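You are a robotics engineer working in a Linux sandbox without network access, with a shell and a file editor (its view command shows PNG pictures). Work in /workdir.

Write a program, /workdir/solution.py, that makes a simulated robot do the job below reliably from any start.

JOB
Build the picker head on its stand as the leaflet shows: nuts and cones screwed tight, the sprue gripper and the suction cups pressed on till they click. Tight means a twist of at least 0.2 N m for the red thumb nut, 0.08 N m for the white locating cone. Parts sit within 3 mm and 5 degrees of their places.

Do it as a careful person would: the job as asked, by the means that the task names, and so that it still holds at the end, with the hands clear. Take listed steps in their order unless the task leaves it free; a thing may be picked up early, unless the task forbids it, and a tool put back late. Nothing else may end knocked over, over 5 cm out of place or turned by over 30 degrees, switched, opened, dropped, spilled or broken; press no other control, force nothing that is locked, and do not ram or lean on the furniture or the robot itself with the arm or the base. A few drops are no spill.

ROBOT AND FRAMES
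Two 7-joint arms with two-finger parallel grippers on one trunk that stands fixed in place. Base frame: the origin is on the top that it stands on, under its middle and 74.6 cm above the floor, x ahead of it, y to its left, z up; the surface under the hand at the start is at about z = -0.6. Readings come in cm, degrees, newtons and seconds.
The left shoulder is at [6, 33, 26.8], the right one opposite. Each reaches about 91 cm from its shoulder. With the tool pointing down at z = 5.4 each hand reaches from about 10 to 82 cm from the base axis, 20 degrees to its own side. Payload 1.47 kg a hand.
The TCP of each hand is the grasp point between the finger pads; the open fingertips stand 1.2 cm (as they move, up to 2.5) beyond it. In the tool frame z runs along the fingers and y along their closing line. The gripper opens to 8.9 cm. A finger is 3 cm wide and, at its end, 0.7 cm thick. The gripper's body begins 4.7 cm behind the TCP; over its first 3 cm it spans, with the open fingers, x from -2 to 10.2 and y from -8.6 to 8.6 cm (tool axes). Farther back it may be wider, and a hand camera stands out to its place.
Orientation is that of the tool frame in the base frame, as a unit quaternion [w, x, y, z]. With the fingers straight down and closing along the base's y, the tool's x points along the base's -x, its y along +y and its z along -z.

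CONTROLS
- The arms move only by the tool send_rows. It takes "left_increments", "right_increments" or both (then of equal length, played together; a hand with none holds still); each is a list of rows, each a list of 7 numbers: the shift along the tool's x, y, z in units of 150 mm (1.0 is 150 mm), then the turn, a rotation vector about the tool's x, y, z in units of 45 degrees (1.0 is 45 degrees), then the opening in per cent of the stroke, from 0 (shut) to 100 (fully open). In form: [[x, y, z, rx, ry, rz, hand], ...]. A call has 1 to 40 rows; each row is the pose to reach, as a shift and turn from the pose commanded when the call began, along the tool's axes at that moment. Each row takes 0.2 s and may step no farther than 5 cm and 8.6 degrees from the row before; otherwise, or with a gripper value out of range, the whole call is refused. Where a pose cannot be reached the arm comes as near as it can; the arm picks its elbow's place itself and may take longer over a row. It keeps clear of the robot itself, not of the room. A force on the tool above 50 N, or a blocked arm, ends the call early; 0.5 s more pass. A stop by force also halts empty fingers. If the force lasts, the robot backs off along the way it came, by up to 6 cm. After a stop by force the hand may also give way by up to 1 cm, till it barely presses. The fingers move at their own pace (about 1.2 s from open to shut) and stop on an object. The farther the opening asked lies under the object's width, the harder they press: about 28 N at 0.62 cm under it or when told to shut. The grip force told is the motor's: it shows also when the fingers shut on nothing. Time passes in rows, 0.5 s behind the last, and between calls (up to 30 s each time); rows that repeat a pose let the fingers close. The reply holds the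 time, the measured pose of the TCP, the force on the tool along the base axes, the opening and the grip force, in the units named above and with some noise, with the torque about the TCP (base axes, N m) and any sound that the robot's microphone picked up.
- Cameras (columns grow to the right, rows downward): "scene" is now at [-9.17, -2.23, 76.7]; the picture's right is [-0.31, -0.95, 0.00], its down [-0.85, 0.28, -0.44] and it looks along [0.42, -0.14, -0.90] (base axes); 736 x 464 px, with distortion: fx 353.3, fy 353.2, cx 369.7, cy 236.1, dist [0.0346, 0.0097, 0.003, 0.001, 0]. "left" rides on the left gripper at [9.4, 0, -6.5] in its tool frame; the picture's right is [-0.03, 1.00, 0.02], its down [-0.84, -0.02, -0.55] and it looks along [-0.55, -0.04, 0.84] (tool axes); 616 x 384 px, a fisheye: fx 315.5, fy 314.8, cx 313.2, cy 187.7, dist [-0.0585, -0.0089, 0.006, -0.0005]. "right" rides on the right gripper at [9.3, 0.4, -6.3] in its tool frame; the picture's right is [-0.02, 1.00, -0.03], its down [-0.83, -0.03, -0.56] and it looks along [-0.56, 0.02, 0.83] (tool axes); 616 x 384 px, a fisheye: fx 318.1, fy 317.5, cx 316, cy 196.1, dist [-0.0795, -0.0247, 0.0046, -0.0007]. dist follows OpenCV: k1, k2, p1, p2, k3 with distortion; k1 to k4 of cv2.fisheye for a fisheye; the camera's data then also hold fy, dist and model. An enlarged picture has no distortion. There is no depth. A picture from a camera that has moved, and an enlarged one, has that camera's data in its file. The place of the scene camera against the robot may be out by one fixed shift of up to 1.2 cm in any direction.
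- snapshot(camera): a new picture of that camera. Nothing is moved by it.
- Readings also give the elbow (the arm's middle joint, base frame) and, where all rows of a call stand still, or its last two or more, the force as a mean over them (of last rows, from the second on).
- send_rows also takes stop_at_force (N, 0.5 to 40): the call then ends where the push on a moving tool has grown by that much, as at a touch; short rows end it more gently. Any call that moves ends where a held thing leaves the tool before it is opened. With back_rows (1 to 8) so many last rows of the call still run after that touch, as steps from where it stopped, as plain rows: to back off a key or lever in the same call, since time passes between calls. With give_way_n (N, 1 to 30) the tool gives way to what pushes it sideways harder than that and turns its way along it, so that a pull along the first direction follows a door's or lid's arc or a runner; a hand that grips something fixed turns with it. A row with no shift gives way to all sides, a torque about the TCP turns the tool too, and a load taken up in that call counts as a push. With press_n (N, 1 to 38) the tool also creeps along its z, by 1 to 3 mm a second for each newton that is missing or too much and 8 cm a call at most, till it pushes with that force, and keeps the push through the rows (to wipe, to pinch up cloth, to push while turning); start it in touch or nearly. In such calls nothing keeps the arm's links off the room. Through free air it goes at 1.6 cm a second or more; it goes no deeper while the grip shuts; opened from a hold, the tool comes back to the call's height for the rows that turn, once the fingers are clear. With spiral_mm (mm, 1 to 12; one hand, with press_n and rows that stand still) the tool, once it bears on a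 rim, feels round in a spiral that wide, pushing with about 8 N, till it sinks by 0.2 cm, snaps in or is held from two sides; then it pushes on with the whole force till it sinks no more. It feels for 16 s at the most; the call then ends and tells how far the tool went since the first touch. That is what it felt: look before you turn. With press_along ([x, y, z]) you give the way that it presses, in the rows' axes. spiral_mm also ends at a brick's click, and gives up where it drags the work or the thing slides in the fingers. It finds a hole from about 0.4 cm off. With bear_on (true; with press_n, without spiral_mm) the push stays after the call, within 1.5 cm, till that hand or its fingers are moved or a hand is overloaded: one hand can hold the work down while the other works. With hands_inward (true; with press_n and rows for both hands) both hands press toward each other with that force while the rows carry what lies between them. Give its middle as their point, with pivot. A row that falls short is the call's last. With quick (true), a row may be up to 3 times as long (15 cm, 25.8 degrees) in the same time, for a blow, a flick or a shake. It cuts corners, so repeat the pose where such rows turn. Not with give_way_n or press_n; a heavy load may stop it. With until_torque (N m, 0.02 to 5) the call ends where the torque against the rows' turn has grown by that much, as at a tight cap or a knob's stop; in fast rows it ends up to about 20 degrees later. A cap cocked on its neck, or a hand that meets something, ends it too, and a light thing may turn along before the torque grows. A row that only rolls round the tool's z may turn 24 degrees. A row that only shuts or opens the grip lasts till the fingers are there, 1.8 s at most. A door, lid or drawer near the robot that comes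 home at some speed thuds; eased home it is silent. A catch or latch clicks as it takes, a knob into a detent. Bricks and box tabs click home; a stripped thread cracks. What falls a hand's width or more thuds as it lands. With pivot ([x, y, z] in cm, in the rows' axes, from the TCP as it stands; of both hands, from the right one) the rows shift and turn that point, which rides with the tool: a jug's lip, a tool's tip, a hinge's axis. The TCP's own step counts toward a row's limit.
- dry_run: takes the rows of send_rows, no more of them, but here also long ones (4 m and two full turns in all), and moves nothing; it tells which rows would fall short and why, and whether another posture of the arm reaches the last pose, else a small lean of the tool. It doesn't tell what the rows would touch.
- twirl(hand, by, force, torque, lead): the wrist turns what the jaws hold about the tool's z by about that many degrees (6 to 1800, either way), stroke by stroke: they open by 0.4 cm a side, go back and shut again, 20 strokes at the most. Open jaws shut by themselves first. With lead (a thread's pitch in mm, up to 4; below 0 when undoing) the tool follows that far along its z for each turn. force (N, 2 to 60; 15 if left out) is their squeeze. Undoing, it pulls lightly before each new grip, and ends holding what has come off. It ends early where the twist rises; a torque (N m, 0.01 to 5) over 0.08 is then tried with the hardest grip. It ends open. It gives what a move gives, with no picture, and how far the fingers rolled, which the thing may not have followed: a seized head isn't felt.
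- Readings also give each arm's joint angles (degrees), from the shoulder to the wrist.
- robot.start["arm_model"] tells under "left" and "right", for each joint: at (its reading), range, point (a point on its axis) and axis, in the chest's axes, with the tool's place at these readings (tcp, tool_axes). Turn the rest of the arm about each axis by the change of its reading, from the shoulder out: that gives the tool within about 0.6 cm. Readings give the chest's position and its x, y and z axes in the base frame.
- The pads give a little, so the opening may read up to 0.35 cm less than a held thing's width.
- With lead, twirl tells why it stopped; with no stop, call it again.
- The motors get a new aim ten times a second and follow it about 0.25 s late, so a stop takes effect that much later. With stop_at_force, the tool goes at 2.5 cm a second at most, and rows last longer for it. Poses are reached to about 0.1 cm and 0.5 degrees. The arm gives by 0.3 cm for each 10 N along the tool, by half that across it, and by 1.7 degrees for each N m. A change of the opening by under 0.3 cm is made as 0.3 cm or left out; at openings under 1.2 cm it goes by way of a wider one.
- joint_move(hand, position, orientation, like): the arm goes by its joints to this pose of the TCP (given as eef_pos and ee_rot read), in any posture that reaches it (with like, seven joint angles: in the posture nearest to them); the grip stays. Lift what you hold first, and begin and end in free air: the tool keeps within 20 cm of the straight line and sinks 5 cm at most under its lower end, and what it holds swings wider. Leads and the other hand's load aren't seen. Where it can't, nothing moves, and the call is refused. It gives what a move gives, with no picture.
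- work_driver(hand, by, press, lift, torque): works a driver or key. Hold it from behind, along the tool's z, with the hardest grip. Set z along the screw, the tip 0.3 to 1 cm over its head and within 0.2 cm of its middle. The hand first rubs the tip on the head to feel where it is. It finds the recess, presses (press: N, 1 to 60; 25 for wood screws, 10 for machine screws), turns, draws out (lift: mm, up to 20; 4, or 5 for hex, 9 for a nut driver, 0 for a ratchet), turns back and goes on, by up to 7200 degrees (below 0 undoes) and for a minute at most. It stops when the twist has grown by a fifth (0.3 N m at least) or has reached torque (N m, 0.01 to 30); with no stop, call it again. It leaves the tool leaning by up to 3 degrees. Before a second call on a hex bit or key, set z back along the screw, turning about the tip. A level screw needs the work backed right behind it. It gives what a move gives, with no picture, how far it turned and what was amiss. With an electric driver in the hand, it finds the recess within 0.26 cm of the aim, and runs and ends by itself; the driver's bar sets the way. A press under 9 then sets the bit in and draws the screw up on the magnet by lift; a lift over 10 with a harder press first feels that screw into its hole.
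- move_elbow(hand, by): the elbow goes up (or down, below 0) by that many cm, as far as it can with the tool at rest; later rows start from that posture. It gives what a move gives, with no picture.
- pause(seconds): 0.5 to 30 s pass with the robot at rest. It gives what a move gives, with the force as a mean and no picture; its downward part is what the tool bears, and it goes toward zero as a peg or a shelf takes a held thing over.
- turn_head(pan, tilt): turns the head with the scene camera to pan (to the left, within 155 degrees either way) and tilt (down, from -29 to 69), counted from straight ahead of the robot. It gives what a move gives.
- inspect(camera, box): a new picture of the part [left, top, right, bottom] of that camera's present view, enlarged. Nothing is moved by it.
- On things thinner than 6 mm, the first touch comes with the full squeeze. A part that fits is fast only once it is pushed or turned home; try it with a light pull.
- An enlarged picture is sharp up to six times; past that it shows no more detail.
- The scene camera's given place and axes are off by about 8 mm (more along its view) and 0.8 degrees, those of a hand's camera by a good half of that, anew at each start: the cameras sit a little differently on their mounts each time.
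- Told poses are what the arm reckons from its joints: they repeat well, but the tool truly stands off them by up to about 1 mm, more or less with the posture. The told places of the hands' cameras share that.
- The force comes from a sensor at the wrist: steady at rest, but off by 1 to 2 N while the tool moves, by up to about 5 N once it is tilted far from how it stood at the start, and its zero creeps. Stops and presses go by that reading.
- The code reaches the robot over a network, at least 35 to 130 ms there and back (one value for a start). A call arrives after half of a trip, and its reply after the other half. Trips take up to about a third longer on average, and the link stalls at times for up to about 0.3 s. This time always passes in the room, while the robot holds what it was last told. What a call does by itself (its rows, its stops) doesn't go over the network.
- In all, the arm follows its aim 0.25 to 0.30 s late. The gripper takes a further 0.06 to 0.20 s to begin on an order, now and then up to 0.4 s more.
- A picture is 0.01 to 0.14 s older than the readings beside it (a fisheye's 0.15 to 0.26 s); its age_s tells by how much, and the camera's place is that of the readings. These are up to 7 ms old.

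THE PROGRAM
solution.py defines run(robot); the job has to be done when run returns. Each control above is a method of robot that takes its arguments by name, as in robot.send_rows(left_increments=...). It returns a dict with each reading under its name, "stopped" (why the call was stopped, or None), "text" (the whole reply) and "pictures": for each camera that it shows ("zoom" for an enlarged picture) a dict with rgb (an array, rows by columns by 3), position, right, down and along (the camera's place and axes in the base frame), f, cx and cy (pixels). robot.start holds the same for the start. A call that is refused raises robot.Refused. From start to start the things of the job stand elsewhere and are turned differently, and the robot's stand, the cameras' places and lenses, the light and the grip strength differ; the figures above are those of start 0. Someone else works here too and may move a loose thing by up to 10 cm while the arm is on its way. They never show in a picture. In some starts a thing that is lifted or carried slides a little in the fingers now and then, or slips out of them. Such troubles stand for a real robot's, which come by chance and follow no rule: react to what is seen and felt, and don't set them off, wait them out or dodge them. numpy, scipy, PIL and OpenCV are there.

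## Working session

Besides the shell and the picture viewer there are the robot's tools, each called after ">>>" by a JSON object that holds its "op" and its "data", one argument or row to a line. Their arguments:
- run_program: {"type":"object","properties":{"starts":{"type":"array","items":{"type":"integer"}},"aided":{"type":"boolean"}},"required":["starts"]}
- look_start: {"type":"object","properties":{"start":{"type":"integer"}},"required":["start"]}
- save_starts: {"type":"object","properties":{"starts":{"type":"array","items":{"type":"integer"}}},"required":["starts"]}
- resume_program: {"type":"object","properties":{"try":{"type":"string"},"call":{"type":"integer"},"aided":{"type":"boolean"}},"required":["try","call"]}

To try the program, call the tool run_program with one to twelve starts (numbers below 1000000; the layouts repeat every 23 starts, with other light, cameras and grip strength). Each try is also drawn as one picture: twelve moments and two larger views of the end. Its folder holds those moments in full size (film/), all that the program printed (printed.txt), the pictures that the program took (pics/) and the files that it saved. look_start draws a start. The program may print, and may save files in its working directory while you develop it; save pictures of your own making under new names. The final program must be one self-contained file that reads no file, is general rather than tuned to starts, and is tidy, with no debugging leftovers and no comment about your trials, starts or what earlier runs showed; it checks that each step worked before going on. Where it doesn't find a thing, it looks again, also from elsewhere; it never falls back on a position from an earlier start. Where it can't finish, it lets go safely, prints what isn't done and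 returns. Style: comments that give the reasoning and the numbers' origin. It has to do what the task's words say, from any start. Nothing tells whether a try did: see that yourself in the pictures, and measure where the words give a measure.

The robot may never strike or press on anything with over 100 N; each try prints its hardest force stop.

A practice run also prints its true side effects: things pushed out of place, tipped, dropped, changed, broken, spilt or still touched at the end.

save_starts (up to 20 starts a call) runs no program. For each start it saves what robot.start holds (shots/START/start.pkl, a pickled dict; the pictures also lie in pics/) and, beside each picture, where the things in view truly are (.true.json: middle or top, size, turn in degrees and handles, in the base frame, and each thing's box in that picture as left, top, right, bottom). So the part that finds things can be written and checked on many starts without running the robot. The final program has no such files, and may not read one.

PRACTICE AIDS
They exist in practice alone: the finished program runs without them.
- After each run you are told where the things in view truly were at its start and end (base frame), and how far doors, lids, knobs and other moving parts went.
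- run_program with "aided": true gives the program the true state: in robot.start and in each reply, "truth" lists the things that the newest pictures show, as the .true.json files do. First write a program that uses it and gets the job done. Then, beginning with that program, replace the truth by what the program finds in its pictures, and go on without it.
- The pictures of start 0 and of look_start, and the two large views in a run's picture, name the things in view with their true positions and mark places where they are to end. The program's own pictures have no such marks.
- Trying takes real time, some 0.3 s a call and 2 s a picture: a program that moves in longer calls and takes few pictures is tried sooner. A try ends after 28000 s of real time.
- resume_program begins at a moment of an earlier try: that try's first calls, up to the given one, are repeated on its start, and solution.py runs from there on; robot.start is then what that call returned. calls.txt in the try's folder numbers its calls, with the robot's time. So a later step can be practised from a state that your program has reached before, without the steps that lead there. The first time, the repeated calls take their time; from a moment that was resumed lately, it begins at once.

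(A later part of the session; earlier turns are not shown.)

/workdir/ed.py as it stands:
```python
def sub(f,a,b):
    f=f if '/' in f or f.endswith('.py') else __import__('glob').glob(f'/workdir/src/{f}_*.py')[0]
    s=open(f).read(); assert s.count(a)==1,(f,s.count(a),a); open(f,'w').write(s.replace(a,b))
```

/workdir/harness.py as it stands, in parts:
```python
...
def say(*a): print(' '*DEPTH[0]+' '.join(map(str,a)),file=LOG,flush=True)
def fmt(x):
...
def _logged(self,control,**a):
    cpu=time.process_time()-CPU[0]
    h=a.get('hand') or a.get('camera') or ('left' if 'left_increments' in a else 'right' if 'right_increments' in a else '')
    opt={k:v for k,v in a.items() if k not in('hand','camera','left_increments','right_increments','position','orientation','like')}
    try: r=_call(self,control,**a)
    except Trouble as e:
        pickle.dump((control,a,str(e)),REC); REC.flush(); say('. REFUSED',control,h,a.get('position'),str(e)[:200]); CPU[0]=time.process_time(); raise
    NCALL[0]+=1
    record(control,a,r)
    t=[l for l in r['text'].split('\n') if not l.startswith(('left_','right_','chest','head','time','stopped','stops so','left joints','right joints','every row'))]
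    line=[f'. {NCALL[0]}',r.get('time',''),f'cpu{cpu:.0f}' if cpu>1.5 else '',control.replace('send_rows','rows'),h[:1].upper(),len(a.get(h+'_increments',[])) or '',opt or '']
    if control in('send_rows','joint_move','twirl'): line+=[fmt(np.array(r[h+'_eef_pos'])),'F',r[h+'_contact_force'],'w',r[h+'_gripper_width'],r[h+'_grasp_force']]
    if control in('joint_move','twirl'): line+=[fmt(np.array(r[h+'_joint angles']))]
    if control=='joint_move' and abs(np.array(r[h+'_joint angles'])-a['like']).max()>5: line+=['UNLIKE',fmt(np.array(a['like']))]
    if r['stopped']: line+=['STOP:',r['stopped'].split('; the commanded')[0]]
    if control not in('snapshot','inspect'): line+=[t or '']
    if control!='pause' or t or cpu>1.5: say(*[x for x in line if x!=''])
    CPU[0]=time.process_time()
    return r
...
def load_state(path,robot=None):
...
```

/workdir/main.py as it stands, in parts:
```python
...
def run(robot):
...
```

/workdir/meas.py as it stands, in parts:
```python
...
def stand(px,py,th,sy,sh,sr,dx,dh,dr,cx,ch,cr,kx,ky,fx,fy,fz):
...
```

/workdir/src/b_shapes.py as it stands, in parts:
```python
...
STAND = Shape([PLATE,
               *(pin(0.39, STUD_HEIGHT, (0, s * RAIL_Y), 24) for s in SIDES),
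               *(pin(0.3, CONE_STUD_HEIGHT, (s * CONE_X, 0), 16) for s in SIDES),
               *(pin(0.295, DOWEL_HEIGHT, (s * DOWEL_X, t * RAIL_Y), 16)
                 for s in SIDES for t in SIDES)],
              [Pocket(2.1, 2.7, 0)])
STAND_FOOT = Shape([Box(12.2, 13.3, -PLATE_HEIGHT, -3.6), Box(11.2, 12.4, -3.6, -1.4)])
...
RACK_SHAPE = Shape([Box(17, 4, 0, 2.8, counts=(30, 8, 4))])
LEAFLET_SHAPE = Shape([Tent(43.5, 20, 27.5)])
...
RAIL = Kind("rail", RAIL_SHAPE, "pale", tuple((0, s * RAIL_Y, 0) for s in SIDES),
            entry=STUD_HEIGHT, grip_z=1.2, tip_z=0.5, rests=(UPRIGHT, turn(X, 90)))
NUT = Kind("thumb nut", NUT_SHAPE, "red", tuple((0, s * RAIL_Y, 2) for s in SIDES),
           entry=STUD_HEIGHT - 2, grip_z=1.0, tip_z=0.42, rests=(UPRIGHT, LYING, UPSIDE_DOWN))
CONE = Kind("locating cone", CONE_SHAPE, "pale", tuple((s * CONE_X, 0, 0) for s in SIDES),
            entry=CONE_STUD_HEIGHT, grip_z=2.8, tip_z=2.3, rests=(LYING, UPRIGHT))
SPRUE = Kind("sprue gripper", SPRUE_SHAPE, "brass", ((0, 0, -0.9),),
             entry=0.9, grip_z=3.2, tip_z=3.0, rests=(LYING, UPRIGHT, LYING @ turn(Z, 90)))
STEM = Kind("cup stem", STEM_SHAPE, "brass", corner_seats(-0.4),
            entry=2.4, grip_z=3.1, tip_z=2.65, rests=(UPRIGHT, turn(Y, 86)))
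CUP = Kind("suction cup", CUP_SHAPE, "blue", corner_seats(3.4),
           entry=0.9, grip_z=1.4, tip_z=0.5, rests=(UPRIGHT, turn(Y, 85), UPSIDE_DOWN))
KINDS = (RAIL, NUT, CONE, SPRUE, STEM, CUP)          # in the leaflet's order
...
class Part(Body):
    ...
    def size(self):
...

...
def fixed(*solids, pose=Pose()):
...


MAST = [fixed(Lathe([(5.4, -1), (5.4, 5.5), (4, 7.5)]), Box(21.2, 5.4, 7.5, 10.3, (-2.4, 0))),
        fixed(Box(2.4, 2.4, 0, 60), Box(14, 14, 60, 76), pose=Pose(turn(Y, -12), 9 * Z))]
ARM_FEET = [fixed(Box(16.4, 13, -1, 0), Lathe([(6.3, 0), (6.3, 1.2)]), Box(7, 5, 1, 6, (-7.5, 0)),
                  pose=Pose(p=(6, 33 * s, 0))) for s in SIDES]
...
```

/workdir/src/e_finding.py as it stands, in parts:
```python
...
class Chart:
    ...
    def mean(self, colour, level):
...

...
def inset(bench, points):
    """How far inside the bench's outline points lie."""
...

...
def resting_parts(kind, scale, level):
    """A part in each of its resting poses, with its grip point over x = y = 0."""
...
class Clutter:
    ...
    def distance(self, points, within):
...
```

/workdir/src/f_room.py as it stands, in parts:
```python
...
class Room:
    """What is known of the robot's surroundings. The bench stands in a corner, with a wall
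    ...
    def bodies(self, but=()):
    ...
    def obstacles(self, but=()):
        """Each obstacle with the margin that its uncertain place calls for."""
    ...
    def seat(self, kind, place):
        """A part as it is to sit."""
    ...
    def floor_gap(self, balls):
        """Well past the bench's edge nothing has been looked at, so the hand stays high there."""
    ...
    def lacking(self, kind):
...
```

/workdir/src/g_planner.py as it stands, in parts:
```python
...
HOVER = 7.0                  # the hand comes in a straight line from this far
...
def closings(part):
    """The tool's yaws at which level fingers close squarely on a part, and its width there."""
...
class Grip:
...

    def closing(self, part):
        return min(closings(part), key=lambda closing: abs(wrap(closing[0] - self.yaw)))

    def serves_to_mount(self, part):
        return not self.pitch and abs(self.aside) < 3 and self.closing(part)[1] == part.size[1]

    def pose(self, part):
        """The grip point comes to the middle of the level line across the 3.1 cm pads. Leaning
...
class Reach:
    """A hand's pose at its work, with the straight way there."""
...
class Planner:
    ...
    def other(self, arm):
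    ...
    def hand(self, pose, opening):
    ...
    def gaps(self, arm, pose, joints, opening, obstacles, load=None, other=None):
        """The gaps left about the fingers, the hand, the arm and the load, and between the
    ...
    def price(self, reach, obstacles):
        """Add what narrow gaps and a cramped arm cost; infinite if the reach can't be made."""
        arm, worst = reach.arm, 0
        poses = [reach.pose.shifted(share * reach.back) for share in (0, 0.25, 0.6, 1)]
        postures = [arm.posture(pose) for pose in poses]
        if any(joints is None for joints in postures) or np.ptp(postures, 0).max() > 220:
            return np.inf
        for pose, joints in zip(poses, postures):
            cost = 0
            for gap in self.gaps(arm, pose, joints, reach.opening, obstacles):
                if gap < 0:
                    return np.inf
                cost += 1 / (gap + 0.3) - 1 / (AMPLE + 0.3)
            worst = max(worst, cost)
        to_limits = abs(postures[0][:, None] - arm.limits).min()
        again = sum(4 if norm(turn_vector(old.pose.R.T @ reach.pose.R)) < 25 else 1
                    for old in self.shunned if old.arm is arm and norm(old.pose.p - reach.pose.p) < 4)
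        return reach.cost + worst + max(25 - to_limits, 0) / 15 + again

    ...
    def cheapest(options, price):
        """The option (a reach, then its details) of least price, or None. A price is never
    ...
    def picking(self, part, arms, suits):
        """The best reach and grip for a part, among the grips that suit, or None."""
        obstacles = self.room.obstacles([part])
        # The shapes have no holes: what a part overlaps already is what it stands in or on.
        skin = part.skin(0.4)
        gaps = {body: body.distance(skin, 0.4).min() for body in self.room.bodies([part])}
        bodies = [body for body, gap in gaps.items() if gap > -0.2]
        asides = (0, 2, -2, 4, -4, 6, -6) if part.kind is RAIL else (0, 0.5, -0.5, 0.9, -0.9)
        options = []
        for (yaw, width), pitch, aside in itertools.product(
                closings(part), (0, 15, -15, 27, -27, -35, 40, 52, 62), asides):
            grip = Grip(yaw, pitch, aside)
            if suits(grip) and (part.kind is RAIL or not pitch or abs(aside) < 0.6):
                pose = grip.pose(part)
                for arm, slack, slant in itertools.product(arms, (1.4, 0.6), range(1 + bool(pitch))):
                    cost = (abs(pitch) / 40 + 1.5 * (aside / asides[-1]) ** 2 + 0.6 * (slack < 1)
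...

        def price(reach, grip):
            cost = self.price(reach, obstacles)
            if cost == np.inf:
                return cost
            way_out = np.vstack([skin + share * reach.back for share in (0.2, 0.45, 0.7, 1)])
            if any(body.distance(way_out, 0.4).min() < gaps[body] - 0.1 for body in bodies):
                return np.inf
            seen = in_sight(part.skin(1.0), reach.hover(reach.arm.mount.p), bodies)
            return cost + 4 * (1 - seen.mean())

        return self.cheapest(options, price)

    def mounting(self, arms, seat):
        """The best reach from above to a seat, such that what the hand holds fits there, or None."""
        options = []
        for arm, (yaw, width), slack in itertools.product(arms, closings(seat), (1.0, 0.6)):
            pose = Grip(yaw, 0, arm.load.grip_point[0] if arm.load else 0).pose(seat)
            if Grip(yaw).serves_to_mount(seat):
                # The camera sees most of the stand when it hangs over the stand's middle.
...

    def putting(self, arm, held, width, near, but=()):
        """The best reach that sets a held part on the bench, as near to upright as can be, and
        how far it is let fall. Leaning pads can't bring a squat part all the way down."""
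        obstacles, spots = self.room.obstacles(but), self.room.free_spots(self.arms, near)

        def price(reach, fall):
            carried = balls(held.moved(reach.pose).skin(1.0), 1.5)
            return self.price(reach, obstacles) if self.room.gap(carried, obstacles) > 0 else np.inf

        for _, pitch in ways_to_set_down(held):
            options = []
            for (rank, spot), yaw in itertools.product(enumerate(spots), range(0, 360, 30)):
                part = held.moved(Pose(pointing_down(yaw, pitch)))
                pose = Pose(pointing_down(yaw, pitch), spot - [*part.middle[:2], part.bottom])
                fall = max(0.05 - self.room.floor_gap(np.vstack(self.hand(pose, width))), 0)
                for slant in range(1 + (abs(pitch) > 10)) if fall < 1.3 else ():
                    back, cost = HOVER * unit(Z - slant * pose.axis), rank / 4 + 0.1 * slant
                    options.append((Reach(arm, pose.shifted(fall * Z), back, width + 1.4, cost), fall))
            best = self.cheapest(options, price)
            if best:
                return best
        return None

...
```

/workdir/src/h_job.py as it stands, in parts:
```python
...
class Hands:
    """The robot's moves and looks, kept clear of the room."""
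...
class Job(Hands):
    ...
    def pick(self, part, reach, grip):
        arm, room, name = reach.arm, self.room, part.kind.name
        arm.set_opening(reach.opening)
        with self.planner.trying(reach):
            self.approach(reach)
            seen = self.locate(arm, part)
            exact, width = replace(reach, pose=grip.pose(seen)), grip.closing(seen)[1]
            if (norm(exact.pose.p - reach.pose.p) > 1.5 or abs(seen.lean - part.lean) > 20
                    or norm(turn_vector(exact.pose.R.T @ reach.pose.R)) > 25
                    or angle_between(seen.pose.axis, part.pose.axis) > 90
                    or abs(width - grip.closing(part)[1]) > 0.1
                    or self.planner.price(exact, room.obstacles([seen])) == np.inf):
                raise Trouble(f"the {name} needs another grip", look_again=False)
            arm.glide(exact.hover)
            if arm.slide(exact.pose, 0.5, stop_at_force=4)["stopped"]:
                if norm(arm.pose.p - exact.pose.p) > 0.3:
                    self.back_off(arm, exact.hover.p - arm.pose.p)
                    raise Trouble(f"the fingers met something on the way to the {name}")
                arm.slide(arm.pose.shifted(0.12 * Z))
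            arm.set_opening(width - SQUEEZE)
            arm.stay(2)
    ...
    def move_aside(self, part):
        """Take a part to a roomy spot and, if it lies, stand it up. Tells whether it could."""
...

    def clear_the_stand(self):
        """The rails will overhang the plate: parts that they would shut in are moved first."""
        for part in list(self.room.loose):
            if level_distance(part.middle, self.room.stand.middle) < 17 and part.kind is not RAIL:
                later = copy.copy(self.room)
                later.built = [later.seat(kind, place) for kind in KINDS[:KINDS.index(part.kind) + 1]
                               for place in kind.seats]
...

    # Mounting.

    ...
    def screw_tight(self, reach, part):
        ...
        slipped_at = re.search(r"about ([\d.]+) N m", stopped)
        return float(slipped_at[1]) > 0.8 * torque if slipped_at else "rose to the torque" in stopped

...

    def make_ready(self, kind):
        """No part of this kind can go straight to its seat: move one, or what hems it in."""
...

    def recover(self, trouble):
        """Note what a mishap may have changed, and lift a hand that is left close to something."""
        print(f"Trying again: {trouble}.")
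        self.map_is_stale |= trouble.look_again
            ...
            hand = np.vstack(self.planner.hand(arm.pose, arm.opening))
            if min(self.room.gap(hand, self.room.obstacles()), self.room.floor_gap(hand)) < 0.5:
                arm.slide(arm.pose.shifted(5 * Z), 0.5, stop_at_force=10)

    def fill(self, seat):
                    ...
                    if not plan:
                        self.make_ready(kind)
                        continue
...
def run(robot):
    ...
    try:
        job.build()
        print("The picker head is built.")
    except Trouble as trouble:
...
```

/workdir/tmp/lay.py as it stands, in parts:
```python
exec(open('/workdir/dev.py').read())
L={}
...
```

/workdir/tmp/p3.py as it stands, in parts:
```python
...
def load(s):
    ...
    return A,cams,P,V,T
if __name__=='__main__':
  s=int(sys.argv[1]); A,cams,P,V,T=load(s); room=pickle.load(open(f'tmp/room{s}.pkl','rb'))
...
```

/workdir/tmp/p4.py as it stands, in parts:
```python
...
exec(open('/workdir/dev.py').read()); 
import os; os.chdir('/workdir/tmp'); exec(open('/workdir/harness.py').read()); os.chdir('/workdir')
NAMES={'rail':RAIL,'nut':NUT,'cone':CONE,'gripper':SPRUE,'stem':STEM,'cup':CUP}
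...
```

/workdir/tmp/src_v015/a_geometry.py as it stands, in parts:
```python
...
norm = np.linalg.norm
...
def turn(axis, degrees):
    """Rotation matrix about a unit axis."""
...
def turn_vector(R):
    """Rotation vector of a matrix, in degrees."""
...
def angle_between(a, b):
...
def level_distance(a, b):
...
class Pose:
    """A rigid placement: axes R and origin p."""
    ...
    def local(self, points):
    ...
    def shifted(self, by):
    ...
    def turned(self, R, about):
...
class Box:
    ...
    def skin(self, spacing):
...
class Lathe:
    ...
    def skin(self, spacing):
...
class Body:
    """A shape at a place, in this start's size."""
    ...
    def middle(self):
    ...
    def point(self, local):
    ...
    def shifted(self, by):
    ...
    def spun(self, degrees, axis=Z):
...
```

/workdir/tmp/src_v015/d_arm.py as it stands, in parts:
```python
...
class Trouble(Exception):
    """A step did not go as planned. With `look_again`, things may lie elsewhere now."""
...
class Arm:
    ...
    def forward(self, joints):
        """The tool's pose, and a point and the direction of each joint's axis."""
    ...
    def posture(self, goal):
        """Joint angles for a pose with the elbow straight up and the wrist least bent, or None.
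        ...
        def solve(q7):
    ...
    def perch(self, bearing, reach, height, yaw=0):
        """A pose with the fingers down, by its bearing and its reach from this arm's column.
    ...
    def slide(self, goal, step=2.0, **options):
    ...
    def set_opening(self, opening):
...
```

```bash
cd /workdir && mkdir -p tmp/mock && cat > mock.py <<'E'
"""mock.py SEED...  kinematic mock of the whole job (seeds <100: known layouts). Logs in tmp/mock/SEED/."""
import os,sys,glob,copy
os.environ['OMP_NUM_THREADS']=os.environ['OPENBLAS_NUM_THREADS']='1'
exec(open('/workdir/dev.py').read())
NAMES={'rail':RAIL,'nut':NUT,'cone':CONE,'gripper':SPRUE,'stem':STEM,'cup':CUP}
LAY=pickle.load(open('/workdir/tmp/layouts.pkl','rb'))
def place(kind,k,level,xy,yaw,rest=0):
    p=list(resting_parts(kind,k,level))[rest].spun(yaw); return p.shifted([xy[0]-p.middle[0],xy[1]-p.middle[1],0])
def sep(a,b): return b.distance(a.skin(.4),3).min()
def layout(seed):
    rng=np.random.default_rng(seed); s=seed if seed<100 else list(LAY)[seed%8]; l=LAY[s]; b=l['bench']; lv=l['level']; k=l['stand'][2]
    M=Pose() if seed<100 else Pose().turned(turn(Z,rng.uniform(-5,5)),l['stand'][0]).shifted([rng.uniform(-1,2),rng.uniform(-2,2),0])
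    if seed>=100: k=rng.uniform(.92,1.07)
    room=Room(fixed(Box(2*b[2][0],2*b[2][1],-1,0),pose=M@Pose(turn(Z,b[1]),b[0]))); room.level=lv
    room.stand=Body(STAND,M@Pose(turn(Z,b[1]+90),[*l['stand'][0][:2],lv+4.4*k]),k)
    for t in l['T']:
        P=M@Pose(turn(Z,t['yaw']),[*t['centre'][:2],lv])
        if t['name']=='leaflet': room.leaflet=Body(LEAFLET_SHAPE,P,t['size'][0]/43.5)
        if t['name']=='stem rack': room.rack=Body(RACK_SHAPE,P,k)
        if seed<100 and (kind:=NAMES.get(t['name'].split()[-1])): room.loose.append(place(kind,k,lv,t['centre'],t['yaw']))
    if seed>=100:
        rel={kind:[] for kind in KINDS}
        for m in LAY.values():
            for t in m['T']:
                if (kind:=NAMES.get(t['name'].split()[-1])): rel[kind].append(Pose(turn(Z,m['bench'][1]),m['stand'][0]).local(np.array(t['centre'])))
        F=Pose(room.bench.pose.R,room.stand.pose.p)
        for kind in KINDS:
            pool=rel[kind] if kind is RAIL else rel[kind]*3+sum((rel[q] for q in KINDS[1:]),[])
            while room.lacking(kind):
                p=place(kind,k,lv,F(pool[rng.integers(len(pool))]+rng.normal(0,3.5,3)),rng.uniform(0,360))
                if fits_in(room,p): room.loose.append(p)
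    return room
def fits_in(room,p):
    return inset(room.bench,p.skin(1)).min()>4 and all(sep(p,o)>(.2 if o.shape in(STAND,STAND_FOOT) and p.spins_freely else .9) for o in room.bodies()) and min(level_distance(p.middle,f.pose.p) for f in ARM_FEET+[MAST[0]])>10 and norm(p.middle)<75
class Robot:
    class Refused(Exception): pass
    def __init__(s): s.start=pickle.load(open('/workdir/shots/0/start.pkl','rb')); s.worst=[]
    def out(s,arm=None,q=None,T=None,stopped=None,text=''):
        r=dict(stopped=stopped,text=text,pictures={})
        if arm:
            x,y,z,w=Rotation.from_matrix(T.R).as_quat(); n=arm.name
            r.update({n+'_eef_pos':T.p,n+'_ee_rot':[w,x,y,z],n+'_joint angles':q,n+'_gripper_width':arm.opening,n+'_grasp_force':20,n+'_contact_force':''})
        return r
    def arm(s,n): return JOB.arms[n.startswith('right')]
    def pause(s,**k): return s.out()
    def dry_run(s,**k): return s.out()
    def joint_move(s,hand,like,**k): a=s.arm(hand); q=np.array(like); return s.out(a,q,a.forward(q)[0])
    def twirl(s,hand,**k):
        a=s.arm(hand); q=a.joints; q[6]=RNG.uniform(-170,170); return s.out(a,q,Pose(a.forward(q)[0].R,a.pose.p),'rose to the torque') if min(JOB.planner.gaps(a,a.forward(q)[0],q,a.opening,[(m,.5) for m in MAST]))>-.5 else s.out(stopped='rose to the torque')
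    def send_rows(s,**k):
        key=[n for n in k if n.endswith('_increments')][0]; a=s.arm(key); r=np.array(k[key][-1]); T=a.pose@Pose(turn(r[3:6],45),r[:3]*15); q=a.posture(T)
        if q is None or abs(q-a.joints).max()>200:
            q=a.joints
            for _ in range(20):
                F,P,A=a.forward(q); J=np.vstack([np.cross(A,F.p-P).T*np.pi/180,A.T/5]); q=np.clip(q+J.T@np.linalg.solve(J@J.T+1e-4*np.eye(6),np.r_[T.p-F.p,turn_vector(T.R@F.R.T)/5]),*(a.limits+[-3,3]).T)
            T=a.forward(q)[0]
        return s.out(a,q,T,text='heard: snap' if k.get('press_n',0)>10 else '')
def prepare(self):
    self.room=ROOM; self.planner=Planner(self.room,self.arms)
    for arm in self.arms: arm.slide(arm.pose.shifted((40-arm.pose.p[2])*Z))
def update_map(self,views=()): self.map_is_stale=False; STAT['maps']+=1
def locate(self,arm,part):
    if getattr(part,'seen',0): return part
    seen=part.spun(0 if part.spins_freely else RNG.normal(0,1.)).shifted([*RNG.normal(0,.07,2),0]); seen.seen=1; self.room.loose[self.room.loose.index(part)]=seen; return seen
_insert=Job.insert
def insert(self,arm,seat): _insert(self,arm,seat); seat.there=1
def inspect_seat(self,arm,seat): arm.set_opening(6); return (seat,0.) if getattr(seat,'there',0) else (None,None)
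_put=Job.put_down
def put_down(self,arm): STAT['puts']+=1; return _put(self,arm)
for f in(prepare,update_map,locate,insert,inspect_seat,put_down): setattr(Job,f.__name__,f)
Job.measure_load=lambda s,a:None; Job.seat_as_seen=lambda s,v,seat,o=():seat; Hands.view=lambda *a:None; Arm.picture=lambda *a:None
def setup(seed):
    global RNG,ROOM,STAT
    d=f'/workdir/tmp/mock/{seed}'; os.makedirs(d,exist_ok=True); os.chdir(d); RNG=np.random.default_rng(seed); STAT=dict(maps=0,puts=0)
    exec(compile(open('/workdir/harness.py').read(),'/workdir/harness.py','exec'),globals()); globals()['record']=lambda *a:None
def one(seed):
    global ROOM,MAXT
    os.system(f'rm -rf /workdir/tmp/mock/{seed}'); setup(seed); ROOM=layout(seed); exec(open('/workdir/main.py').read(),globals()); MAXT=8
    import io,contextlib,collections
    t=time.process_time(); buf=io.StringIO(); say('MAP',fmt(ROOM.loose),'stand',fmt(ROOM.stand))
    with contextlib.redirect_stdout(buf): run(Robot())
    C=collections.Counter(l.replace('Trying again: ','') for l in buf.getvalue().splitlines() if 'is built' not in l)
    print(seed,'built',len(ROOM.built),f'{time.process_time()-t:.0f}s',NCALL[0],STAT['puts'],STAT['maps'],dict(C) or '',flush=True)
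if __name__=='__main__':
    for seed in map(int,sys.argv[1:]):
        if len(sys.argv)==2: one(seed)
        elif not os.fork(): one(seed); os._exit(0)
        else: os.wait()
E
(python3 -m cProfile -o /workdir/tmp/prof.out mock.py 0 &  python3 mock.py 2 4; wait); python3 -c "
import pstats; pstats.Stats('/workdir/tmp/prof.out').sort_stats('cumtime').print_stats('src',32)" | cut -c1-130 | tail -36
```

```text
0 built 15 120s 680 8 0 
2 built 15 173s 683 9 0 {'there is no clear way for the right arm.': 5}
4 built 10 233s 513 7 7 {'the cup stem needs another grip.': 1, 'no cup stem can be taken.': 7, 'too many troubles': 1}

   ncalls  tottime  percall  cumtime  percall filename:lineno(function)
        1    0.000    0.000  120.327  120.327 /workdir/src/h_job.py:486(run)
        1    0.000    0.000  120.242  120.242 /workdir/src/h_job.py:472(build)
       15    0.000    0.000  119.520    7.968 /workdir/src/h_job.py:431(fill)
      173    0.060    0.000   82.827    0.479 /workdir/src/g_planner.py:160(cheapest)
    35624    0.499    0.000   80.750    0.002 /workdir/src/g_planner.py:141(price)
       76    0.292    0.004   79.245    1.043 /workdir/src/g_planner.py:173(picking)
    33682    0.077    0.000   69.428    0.002 /workdir/src/g_planner.py:194(price)
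   149155    0.376    0.000   65.298    0.000 /workdir/src/g_planner.py:120(gaps)
        8    0.000    0.000   42.422    5.303 /workdir/src/h_job.py:297(move_aside)
    88580    4.905    0.000   40.203    0.000 /workdir/src/f_room.py:43(gap)
        1    0.006    0.006   39.518   39.518 /workdir/src/h_job.py:305(clear_the_stand)
   146560    2.656    0.000   36.123    0.000 /workdir/src/d_arm.py:105(posture)
        6    0.000    0.000   33.566    5.594 /workdir/src/h_job.py:414(make_ready)
       12    0.000    0.000   33.564    2.797 /workdir/src/h_job.py:419(<genexpr>)
        8    0.009    0.001   32.416    4.052 /workdir/src/g_planner.py:261(moving)
   293120   15.032    0.000   30.304    0.000 /workdir/src/d_arm.py:113(solve)
   445081    1.246    0.000   24.641    0.000 /workdir/src/a_geometry.py:316(distance)
       71    0.002    0.000   24.572    0.346 /workdir/src/h_job.py:44(travel)
       70    0.000    0.000   24.538    0.351 /workdir/src/h_job.py:98(approach)
       21    0.010    0.000   23.847    1.136 /workdir/src/g_planner.py:226(direct)
   445081    6.739    0.000   20.621    0.000 /workdir/src/a_geometry.py:243(distance)
       91    0.001    0.000   19.875    0.218 /workdir/src/h_job.py:36(take_route)
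       72    0.009    0.000   19.642    0.273 /workdir/src/g_planner.py:283(route)
     8635    0.016    0.000   19.047    0.002 /workdir/src/g_planner.py:289(gap)
       72    0.009    0.000   14.823    0.206 /workdir/src/g_planner.py:11(shortest_way)
      536    0.006    0.000   14.808    0.028 /workdir/src/g_planner.py:293(is_clear)
     7212    0.022    0.000   14.797    0.002 /workdir/src/g_planner.py:298(<genexpr>)
       23    0.001    0.000   14.085    0.612 /workdir/src/h_job.py:215(pick)
       81    0.027    0.000   12.838    0.158 /workdir/src/g_planner.py:206(mounting)
       39    0.002    0.000   12.338    0.316 /workdir/src/h_job.py:318(go_over)
     1539    0.003    0.000   11.940    0.008 /workdir/src/g_planner.py:217(<lambda>)
    23331    0.638    0.000   10.866    0.000 /workdir/src/d_arm.py:87(balls)
```

```bash
cd /workdir && cat > tmp/e1.py <<'E'
from ed import sub
sub('g','''        arm, worst = reach.arm, 0
        poses = [reach.pose.shifted(share * reach.back) for share in (0, 0.25, 0.6, 1)]
        postures = [arm.posture(pose) for pose in poses]
        if any(joints is None for joints in postures) or np.ptp(postures, 0).max() > 220:
            return np.inf
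        for pose, joints in zip(poses, postures):
            cost = 0
            for gap in self.gaps(arm, pose, joints, reach.opening, obstacles):
''','''        arm, worst, postures = reach.arm, 0, []
        for share in (0, 1, 0.25, 0.6):
            pose, cost = reach.pose.shifted(share * reach.back), 0
            postures.append(arm.posture(pose))
            if postures[-1] is None or np.ptp(postures, 0).max() > 220:
                return np.inf
            for gap in self.gaps(arm, pose, postures[-1], reach.opening, obstacles):
''')
E
PYTHONPATH=. python3 tmp/e1.py
cat > mdbg.py <<'E'
__name__='__main__'
import sys; ARGS=sys.argv[1:]; sys.argv[1:]=[]
exec(open('/workdir/mock.py').read()); setup(99); os.chdir('/workdir')
exec(open('/workdir/dbg.py').read())
def ms(seed,name): return load_state(f'/workdir/tmp/mock/{seed}/{name}.gz',Robot())
def plan(j,poses=(),S=8,half=30,c=None):
    """top view"""
    c=j.room.stand.middle if c is None else np.array(c); im=np.full((2*half*S,2*half*S,3),255,np.uint8); px=lambda p:(int((half-(p[1]-c[1]))*S),int((half-(p[0]-c[0]))*S))
    for b in j.room.bodies():
        col={RAIL:(150,150,150),NUT:(0,0,255),CONE:(0,160,0),SPRUE:(0,120,200),STEM:(0,200,220),CUP:(255,0,0)}.get(getattr(b,'kind',0),(60,60,60))
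        for s in b.shape.solids:
            P=b.point(s.skin(.5))
            if P[:,2].min()<50: cv2.polylines(im,[cv2.convexHull(np.array([px(p) for p in P]))],1,col,1,cv2.LINE_AA)
    for T,o in poses:
        for g in j.planner.hand(T,o):
            for p in g: cv2.circle(im,px(p),0,(255,0,255),-1)
    return im
E
grep -n -A1 -E "clear_the_stand|moving|TROUBLE|FILL" tmp/mock/4/log.txt | grep -vE "^--|rows|joint_move" | cut -c1-150 | head -30;  grep -B4 -E "TROUBLE" tmp/mock/2/log.txt | cut -c1-150 | head -40
```

```text
4:=== FILL 0 rail@[24.31 -16.62 5.00]/0 call 2
5:> clear_the_stand 
6- > move_aside stem@[15.40 -22.10 2.18]/0
7:  < moving stem@[15.40 -22.10 2.18]/0 = (L[15.40 -23.00 4.98]y90p0o3.0c6.8 G(90,0,-0.9))
8-  > pick stem@[15.40 -22.10 2.18]/0 L[15.40 -23.00 4.98]y90p0o3.0c6.8 G(90,0,-0.9)
24:  ! pick TROUBLE the cup stem needs another grip
25-> recover the cup stem needs another grip
26:> clear_the_stand 
27- > move_aside stem@[15.35 -22.11 2.18]/0
28:  < moving stem@[15.35 -22.11 2.18]/0 = None
29- < move_aside  = False
72:=== FILL 1 rail@[15.46 -15.84 5.00]/0 call 39
73-< direct rail@[15.46 -15.84 5.00]/0 = (rail@[21.20 12.60 0.93]/0 L[21.20 12.60 2.99]y51p0o3.4c1.4 G(51,0,0))
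110:=== FILL 2 nut@[24.31 -16.62 6.67]/0 call 62
111-< direct nut@[24.31 -16.62 6.67]/0 = (nut@[29.40 -13.60 0.74]/0 L[29.40 -13.60 2.91]y-180p0o3.7c0.6 G(180,0,0))
161:=== FILL 3 nut@[15.46 -15.84 6.67]/0 call 93
162-< direct nut@[15.46 -15.84 6.67]/0 = None
165:  < moving nut@[22.50 -26.00 0.74]/0 = (L[22.50 -26.88 3.06]y90p-15o3.7c3.2 G(90,-15,-0.5))
166-  > pick nut@[22.50 -26.00 0.74]/0 L[22.50 -26.88 3.06]y90p-15o3.7c3.2 G(90,-15,-0.5)
259:=== FILL 4 cone@[19.53 -20.29 7.13]/0 call 155
260-< direct cone@[19.53 -20.29 7.13]/0 = None
263:  < moving cone@[47.60 6.70 0.93]/90 = (L[47.45 6.60 3.18]y-146p-27o3.3c0.8 G(-146,-27,0))
264-  > pick cone@[47.60 6.70 0.93]/90 L[47.45 6.60 3.18]y-146p-27o3.3c0.8 G(-146,-27,0)
356:=== FILL 5 cone@[20.24 -12.17 7.13]/0 call 217
357-< direct cone@[20.24 -12.17 7.13]/0 = None
360:  < moving cone@[5.70 15.00 0.93]/90 = (R[5.58 15.13 3.18]y133p-27o3.3c0.9 G(-227,-27,0))
361-  > pick cone@[5.70 15.00 0.93]/90 R[5.58 15.13 3.18]y133p-27o3.3c0.9 G(-227,-27,0)
463:=== FILL 6 gripper@[19.89 -16.23 6.48]/0 call 287
464-< direct gripper@[19.89 -16.23 6.48]/0 = None
467:  < moving gripper@[10.80 -42.30 0.93]/90 = (R[11.98 -42.05 3.17]y-168p-35o3.0c7.7 G(-168,-35,-0.5))
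    . 4 joint_move L [55.13 30.90 40.78] F w 8.9 20 [2 5 0 81 0 94 -93] ['']
    . 5 joint_move L [41.99 59.42 40.79] F w 8.9 20 [-36 -4 0 92 0 92 -46] ['']
    . 6 joint_move L [16.36 71.65 40.00] F w 8.9 20 [-75 -14 -0 103 0 91 0] ['']
    < route R = None
   ! approach TROUBLE there is no clear way for the right arm
--
  . 53 joint_move L [42.01 30.86 25.39] F w 6.0 20 [3 -22 0 134 0 68 -62] ['']
  . 54 joint_move L [37.42 55.66 32.80] F w 6.0 20 [-36 -18 0 119 0 79 -31] ['']
  . 55 joint_move L [16.36 71.65 40.00] F w 6.0 20 [-75 -14 -0 103 0 91 0] ['']
  < route R = None
 ! approach TROUBLE there is no clear way for the right arm
--
  < route L = ([30 -14 0 103 0 91 -0])
  . 80 joint_move L [31.13 14.91 30.67] F w 6.0 20 [36 -33 0 134 0 79 43] ['']
  . 81 joint_move L [40.64 13.00 40.00] F w 6.0 20 [30 -14 0 103 0 91 -0] ['']
  < route R = None
 ! approach TROUBLE there is no clear way for the right arm
--
> pick nut@[21.90 28.10 0.25]/0 R[21.90 28.10 2.35]y135p0o4.1c2.4 G(135,0,0)
 . 83 cpu2 rows R 1 [6.88 -73.05 55.00] F w 4.0631818181818184 20 ['']
 > approach R[21.90 28.10 2.35]y135p0o4.1c2.4
  < route R = None
 ! approach TROUBLE there is no clear way for the right arm
--
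> pick nut@[21.90 28.10 0.25]/0 R[21.90 28.10 2.35]y165p0o4.1c3.4 G(165,0,0)
 . 85 cpu3 rows R 1 [6.87 -72.40 58.76] F w 4.0631818181818184 20 ['']
 > approach R[21.90 28.10 2.35]y165p0o4.1c3.4
  < route R = None
 ! approach TROUBLE there is no clear way for the right arm
```

```bash
cd /workdir && cat > tmp/e1.py <<'E'
from ed import sub
sub('g','''    def closing(self, part):
        return''','''    def closing(self, part):
        if part.spins_freely:
            return self.yaw, part.size[1]
        return''')
s=open('src/g_planner.py').read()
a=s.index('        asides = (0, 2, -2'); b=s.index('        def price(reach, grip):')
s=s[:a]+'''        most = 7.4 if part.kind is RAIL else 1.2       # farther aside, the pads would miss it

        def options(grips):
            for grip in filter(suits, grips):
                pose, width = grip.pose(part), grip.closing(part)[1]
                backs = (Z, -pose.axis) if grip.pitch else (Z,)
                for arm, slack, back in itertools.product(arms, (1.4, 0.6), backs):
                    cost = (abs(grip.pitch) / 40 + 2.6 * (grip.aside / most) ** 2 + 2 * (width > 3.5)
                            + 0.6 * (slack < 1) + 0.2 * (back is not Z)
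                            + abs(level_distance(pose.p, arm.shoulder) - 40) / 60)
                    yield Reach(arm, pose, HOVER * back, width + slack, cost), grip

'''+s[b:]
s=s.replace('''            return cost + 4 * (1 - seen.mean())

        return self.cheapest(options, price)
''','''            return cost + 4 * (1 - seen.mean())

        yaws, asides = [yaw for yaw, _ in closings(part)], most * np.array([0, 0.3, -0.3, 0.7, -0.7])
        usual = itertools.product(yaws, (0, 15, -15, 27, -27, -35, 40, 52, 62), asides)
        # In a tight corner, the few grips that fit may lie between the usual ones.
        odd = self.random.uniform([0, -37, -most], [360, 55, most], (50 * len(yaws), 3))
        odd[::2, 1] = 0
        return (self.cheapest(options(itertools.starmap(Grip, usual)), price)
                or self.cheapest(options(itertools.starmap(Grip, odd)), price))
''')
open('src/g_planner.py','w').write(s)
sub('g','''        return not self.pitch and abs(self.aside) < 3 and self.closing(part)[1] == part.size[1]
''','''        return (not self.pitch and abs(self.aside) < (3 if part.kind is RAIL else 0.95)
                and self.closing(part)[1] == part.size[1])
''')
sub('g','''    def putting(self''','''    def will_be_shut_in(self, part):
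        """The rails overhang the plate: would a part be hard to take when its turn comes?"""
        if level_distance(part.middle, self.room.stand.middle) > 17 or part.kind is RAIL:
            return False
        later, step = copy.copy(self.room), KINDS.index(part.kind)
        later.built = [later.seat(kind, place) for kind in KINDS[:step + 1] for place in kind.seats]
        later.loose = [other for other in later.loose if other.kind in KINDS[step:]]
        best = Planner(later, self.arms).picking(part, self.arms, lambda grip: True)
        return not best or best[0].cost > 4

    def putting(self''')
s=open('src/h_job.py').read()
a=s.index('    def clear_the_stand'); b=s.index('    # Mounting.')
s=s[:a]+'''    def make_ready(self, wanted):
        """Move one of these parts to a roomy spot, or else a part that hems them in."""
        in_the_way = [part for part in self.room.loose if part not in wanted and any(
            other.distance(part.skin(1.0), 9).min() < 5 for other in wanted)]
        if not any(self.move_aside(part) for part in wanted + in_the_way):
            raise Trouble("no part that is needed can be taken")

    def clear_the_stand(self):
        shut_in = list(filter(self.planner.will_be_shut_in, self.room.loose))
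        while shut_in:
            self.make_ready(shut_in)
            shut_in = [part for part in shut_in if part in self.room.loose]

'''+s[b:]
a=s.index('    def make_ready(self, kind)'); b=s.index('    def recover')
s=s[:a]+s[b:]
s=s.replace("self.make_ready(kind)","self.make_ready([part for part in self.room.loose if part.kind is kind])")
open('src/h_job.py','w').write(s)
sub('h','''            if (norm(exact.pose.p - reach.pose.p) > 1.5 or abs(seen.lean - part.lean) > 20
                    or norm(turn_vector(exact.pose.R.T @ reach.pose.R)) > 25
                    or angle_between(seen.pose.axis, part.pose.axis) > 90
                    or abs(width - grip.closing(part)[1]) > 0.1
                    or self.planner.price(exact, room.obstacles([seen])) == np.inf):
''','''            change = norm(exact.pose.p - reach.pose.p) + 2 * norm(exact.pose.R - reach.pose.R)
            if (change > 2 or angle_between(seen.pose.axis, part.pose.axis) > 25
                    or width != grip.closing(part)[1]
                    or (change > 0.12 and self.planner.price(exact, room.obstacles([seen])) == np.inf)):
''')
sub('h','''            if min(self.room.gap(hand, self.room.obstacles()), self.room.floor_gap(hand)) < 0.5:
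''','''            height = self.room.floor_gap(hand)
            if height < 3 or (height < 12 and self.room.gap(hand, self.room.obstacles()) < 0.5):
''')
sub('./mock.py',"    for arm in self.arms: arm.slide(arm.pose.shifted((40-arm.pose.p[2])*Z))","    for arm in self.arms: self.link('joint_move',hand=arm.name,like=arm.posture(arm.perch(-10*arm.inward,25,40,90)).tolist())")
E
PYTHONPATH=. python3 tmp/e1.py; ./build.sh harness.py main.py; (nohup python3 mock.py 4 2 5 6 9 10 11 $(seq 100 111) > tmp/m1.txt 2>&1 &); sleep 200; cat tmp/m1.txt
```

```text
2279 solution.py
4 built 15 108s 695 9 0 
```

>>> {"op": "run_program", "data": {
  "starts": [0,2,4,6],
  "aided": true
}}

```text
start 0: the program ran to its end; ended at 2613 s after 1377 calls; force stops 1, the hardest at 96 N; side effects: none; picture: runs/016_start0/film.png
truly, at the start (base frame, cm): aluminium rail middle [12.2, -12.2, 0.4], turned -62.0 degrees; aluminium rail middle [39.9, 1.8, 0.4], turned 99.0 degrees; brass cup stem middle [44.2, -32.7, 1.7], turned 104.0 degrees; brass cup stem middle [25.2, -52.1, 1.7], turned -31.0 degrees; brass cup stem middle [26.0, -38.4, 1.7], turned 128.0 degrees; brass cup stem middle [38.0, -29.2, 1.7], turned 24.0 degrees; red thumb nut middle [25.7, -26.3, 0.2], turned 30.0 degrees; white locating cone middle [37.6, -18.0, 0.4], turned 56.0 degrees; red thumb nut middle [16.0, -46.4, 0.2], turned 168.0 degrees; white locating cone middle [31.0, -2.9, 0.4], turned 62.0 degrees; blue suction cup middle [22.6, 14.0, 0.6], turned 105.0 degrees; blue suction cup middle [31.7, -28.3, 0.6], turned 29.0 degrees; blue suction cup middle [21.8, -8.9, 0.6], turned -5.0 degrees; blue suction cup middle [29.4, -42.8, 0.6], turned -91.0 degrees; sprue gripper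 middle [37.3, -56.9, 0.4], turned -48.0 degrees; leaflet middle [58.9, -7.8, 13.4], turned -96.0 degrees
truly, at the end (base frame, cm): aluminium rail middle [32.6, -19.0, 4.8], turned -92.0 degrees; aluminium rail middle [23.0, -18.7, 4.8], turned 88.0 degrees; brass cup stem middle [22.7, -26.1, 5.7], turned -76.0 degrees; brass cup stem middle [32.9, -11.6, 5.7], turned 12.0 degrees; brass cup stem middle [23.2, -11.3, 5.7], turned -68.0 degrees; brass cup stem middle [32.3, -26.4, 5.7], turned -140.0 degrees; red thumb nut middle [32.6, -19.0, 6.6], turned 180.0 degrees; white locating cone middle [27.6, -23.3, 7.1], turned -26.0 degrees; red thumb nut middle [23.0, -18.7, 6.6], turned 47.0 degrees; white locating cone middle [28.0, -14.4, 7.1], turned 127.0 degrees; blue suction cup middle [22.6, 14.0, 0.6], turned 105.0 degrees; blue suction cup middle [25.9, 5.2, 0.6], turned -61.0 degrees; blue suction cup middle [21.8, -8.9, 0.6], turned -5.0 degrees; blue suction cup middle [29.4, -42.8, 0.6], turned -91.0 degrees; sprue gripper middle [27.8, -18.8, 6.4], turned 87.0 degrees
Trying again: the cup stem does not go onto its seat.
Trying again: no part that is needed can be taken.
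Trying again: no part that is needed can be taken.
Trying again: no part that is needed can be taken.
Trying again: no part that is needed can be taken.
Trying again: no part that is needed can be taken.
too many troubles

start 2: the program ran to its end; ended at 1782 s after 820 calls; force stops 1, the hardest at 63 N; side effects: ph cup2 is still touched; ph stem3 is still touched; picture: runs/016_start2/film.png
truly, at the start (base frame, cm): aluminium rail middle [47.4, 27.4, 0.4], turned -140.0 degrees; aluminium rail middle [42.3, 47.9, 0.4], turned 133.0 degrees; brass cup stem middle [20.2, 10.1, 1.9], turned -63.0 degrees; brass cup stem middle [23.1, -29.6, 1.9], turned 74.0 degrees; brass cup stem middle [11.7, 11.9, 1.9], turned 176.0 degrees; brass cup stem middle [-7.7, 7.5, 1.9], turned -104.0 degrees; red thumb nut middle [21.9, 28.1, 0.2], turned -113.0 degrees; white locating cone middle [32.8, 8.5, 0.4], turned 45.0 degrees; red thumb nut middle [30.9, 24.5, 0.2], turned -30.0 degrees; white locating cone middle [20.5, 38.3, 0.4], turned 63.0 degrees; blue suction cup middle [13.4, 0.8, 0.7], turned -146.0 degrees; blue suction cup middle [34.1, 21.1, 0.7], turned -60.0 degrees; blue suction cup middle [18.1, 24.4, 0.7], turned 174.0 degrees; blue suction cup middle [21.3, 5.0, 0.7], turned 5.0 degrees; sprue gripper middle [32.4, -22.3, 0.4], turned 170.0 degrees; leaflet middle [53.6, 0.2, 13.1], turned -131.0 degrees
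truly, at the end (base frame, cm): aluminium rail middle [22.4, 18.0, 5.1], turned 45.0 degrees; aluminium rail middle [29.6, 10.9, 5.1], turned 46.0 degrees; brass cup stem middle [16.9, 12.5, 6.1], turned 26.0 degrees; brass cup stem middle [35.0, 16.5, 6.1], turned -16.0 degrees; brass cup stem middle [24.1, 5.4, 6.1], turned 70.0 degrees; brass cup stem middle [27.9, 23.6, 6.1], turned 57.0 degrees; red thumb nut middle [29.6, 11.0, 7.0], turned -3.0 degrees; white locating cone middle [29.2, 17.8, 7.5], turned 43.0 degrees; red thumb nut middle [22.4, 18.1, 7.0], turned -161.0 degrees; white locating cone middle [22.7, 11.2, 7.5], turned 157.0 degrees; blue suction cup middle [13.4, 0.8, 0.7], turned -146.0 degrees; blue suction cup middle [34.1, 21.1, 0.7], turned -60.0 degrees; blue suction cup middle [25.4, 24.3, 7.9], turned 139.0 degrees; blue suction cup middle [39.8, 7.7, 0.7], turned 67.0 degrees; sprue gripper middle [26.0, 14.5, 6.8], turned -134.0 degrees; stem rack middle [15.7, -6.7, 0.9], turned -141.0 degrees
Trying again: there is no clear way for the left arm.
Trying again: the right arm was held up.
Trying again: the right arm was held up.
Trying again: there is no clear way for the right arm.
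Trying again: the right arm was held up.
Trying again: the left arm was held up.
too many troubles

start 4: the program ran to its end; ended at 2088 s after 1020 calls; force stops 0; side effects: none; picture: runs/016_start4/film.png
truly, at the start (base frame, cm): aluminium rail middle [27.5, -4.0, 0.9], turned 35.0 degrees; aluminium rail middle [21.2, 12.6, 0.9], turned 51.0 degrees; brass cup stem middle [28.0, -21.9, 2.2], turned 94.0 degrees; brass cup stem middle [37.4, -44.6, 2.2], turned -149.0 degrees; brass cup stem middle [15.4, -22.1, 2.2], turned -125.0 degrees; brass cup stem middle [5.0, -42.9, 2.2], turned -94.0 degrees; red thumb nut middle [22.5, -26.0, 0.7], turned 165.0 degrees; white locating cone middle [47.6, 6.7, 0.9], turned 34.0 degrees; red thumb nut middle [29.4, -13.6, 0.7], turned -88.0 degrees; white locating cone middle [5.7, 15.0, 0.9], turned -47.0 degrees; blue suction cup middle [5.8, -21.1, 1.1], turned 84.0 degrees; blue suction cup middle [29.5, 13.7, 1.1], turned -180.0 degrees; blue suction cup middle [23.5, -43.4, 1.1], turned -178.0 degrees; blue suction cup middle [28.0, -59.9, 1.1], turned 137.0 degrees; sprue gripper middle [10.8, -42.3, 0.9], turned -168.0 degrees; leaflet middle [52.3, -27.0, 14.1], turned -90.0 degrees
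truly, at the end (base frame, cm): aluminium rail middle [24.4, -16.6, 5.0], turned 85.0 degrees; aluminium rail middle [15.6, -15.9, 5.0], turned 85.0 degrees; brass cup stem middle [15.0, -22.7, 5.8], turned 142.0 degrees; brass cup stem middle [25.0, -9.8, 5.8], turned -164.0 degrees; brass cup stem middle [23.8, -23.4, 5.8], turned -41.0 degrees; brass cup stem middle [16.1, -9.1, 5.8], turned -64.0 degrees; red thumb nut middle [15.5, -15.8, 6.6], turned -34.0 degrees; white locating cone middle [20.3, -12.2, 7.1], turned -76.0 degrees; red thumb nut middle [24.4, -16.6, 6.6], turned 115.0 degrees; white locating cone middle [19.6, -20.3, 7.1], turned 80.0 degrees; blue suction cup middle [20.8, 11.3, 1.1], turned -133.0 degrees; blue suction cup middle [23.8, -23.4, 8.3], turned 16.0 degrees; blue suction cup middle [23.5, -43.4, 1.1], turned -178.0 degrees; blue suction cup middle [15.0, -22.7, 8.3], turned -28.0 degrees; sprue gripper middle [20.0, -16.2, 6.5], turned 85.0 degrees; safety goggles middle [54.6, 30.0, 3.8], turned -103.0 degrees
Trying again: the cup stem needs another grip.
Trying again: the locating cone has swung in the fingers.
Trying again: the sprue gripper has swung in the fingers.
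Trying again: the left arm was held up.
Trying again: the left arm was held up.
Trying again: the fingers did not get the suction cup.
too many troubles

start 6: the program ran to its end; ended at 177 s after 84 calls; force stops 0; side effects: none; picture: runs/016_start6/film.png
truly, at the start (base frame, cm): aluminium rail middle [17.2, 21.5, 0.5], turned -26.0 degrees; aluminium rail middle [36.0, 18.9, 0.5], turned -97.0 degrees; brass cup stem middle [30.0, -21.9, 1.8], turned -8.0 degrees; brass cup stem middle [11.4, -0.5, 1.8], turned 18.0 degrees; brass cup stem middle [40.5, -12.9, 1.8], turned 128.0 degrees; brass cup stem middle [24.5, -33.1, 1.8], turned 5.0 degrees; red thumb nut middle [8.0, -22.3, 0.3], turned 96.0 degrees; white locating cone middle [28.8, -16.5, 0.5], turned -72.0 degrees; red thumb nut middle [31.5, -12.7, 0.3], turned -3.0 degrees; white locating cone middle [13.5, -7.1, 0.5], turned -22.0 degrees; blue suction cup middle [47.3, -44.0, 0.8], turned 100.0 degrees; blue suction cup middle [39.1, -1.8, 0.8], turned 138.0 degrees; blue suction cup middle [2.0, 20.7, 0.8], turned -9.0 degrees; blue suction cup middle [21.3, -15.6, 0.8], turned 23.0 degrees; sprue gripper middle [17.0, -24.1, 0.5], turned -70.0 degrees; leaflet middle [53.7, -1.4, 13.8], turned -81.0 degrees
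truly, at the end (base frame, cm): aluminium rail middle [17.2, 21.5, 0.5], turned -26.0 degrees; aluminium rail middle [36.0, 18.9, 0.5], turned -97.0 degrees; brass cup stem middle [30.0, -21.9, 1.8], turned -8.0 degrees; brass cup stem middle [11.4, -0.5, 1.8], turned 18.0 degrees; brass cup stem middle [40.5, -12.9, 1.8], turned 128.0 degrees; brass cup stem middle [24.5, -33.1, 1.8], turned 5.0 degrees; red thumb nut middle [8.0, -22.3, 0.3], turned 96.0 degrees; white locating cone middle [28.8, -16.5, 0.5], turned -72.0 degrees; red thumb nut middle [31.5, -12.7, 0.3], turned -3.0 degrees; white locating cone middle [13.5, -7.1, 0.5], turned -22.0 degrees; blue suction cup middle [47.3, -44.0, 0.8], turned 100.0 degrees; blue suction cup middle [39.1, -1.8, 0.8], turned 138.0 degrees; blue suction cup middle [2.0, 20.7, 0.8], turned -9.0 degrees; blue suction cup middle [21.3, -15.6, 0.8], turned 23.0 degrees; sprue gripper middle [17.0, -24.1, 0.5], turned -70.0 degrees; stem rack middle [35.8, -27.3, 0.9], turned -110.0 degrees
Not finished: the stand can't be made out from near.
```

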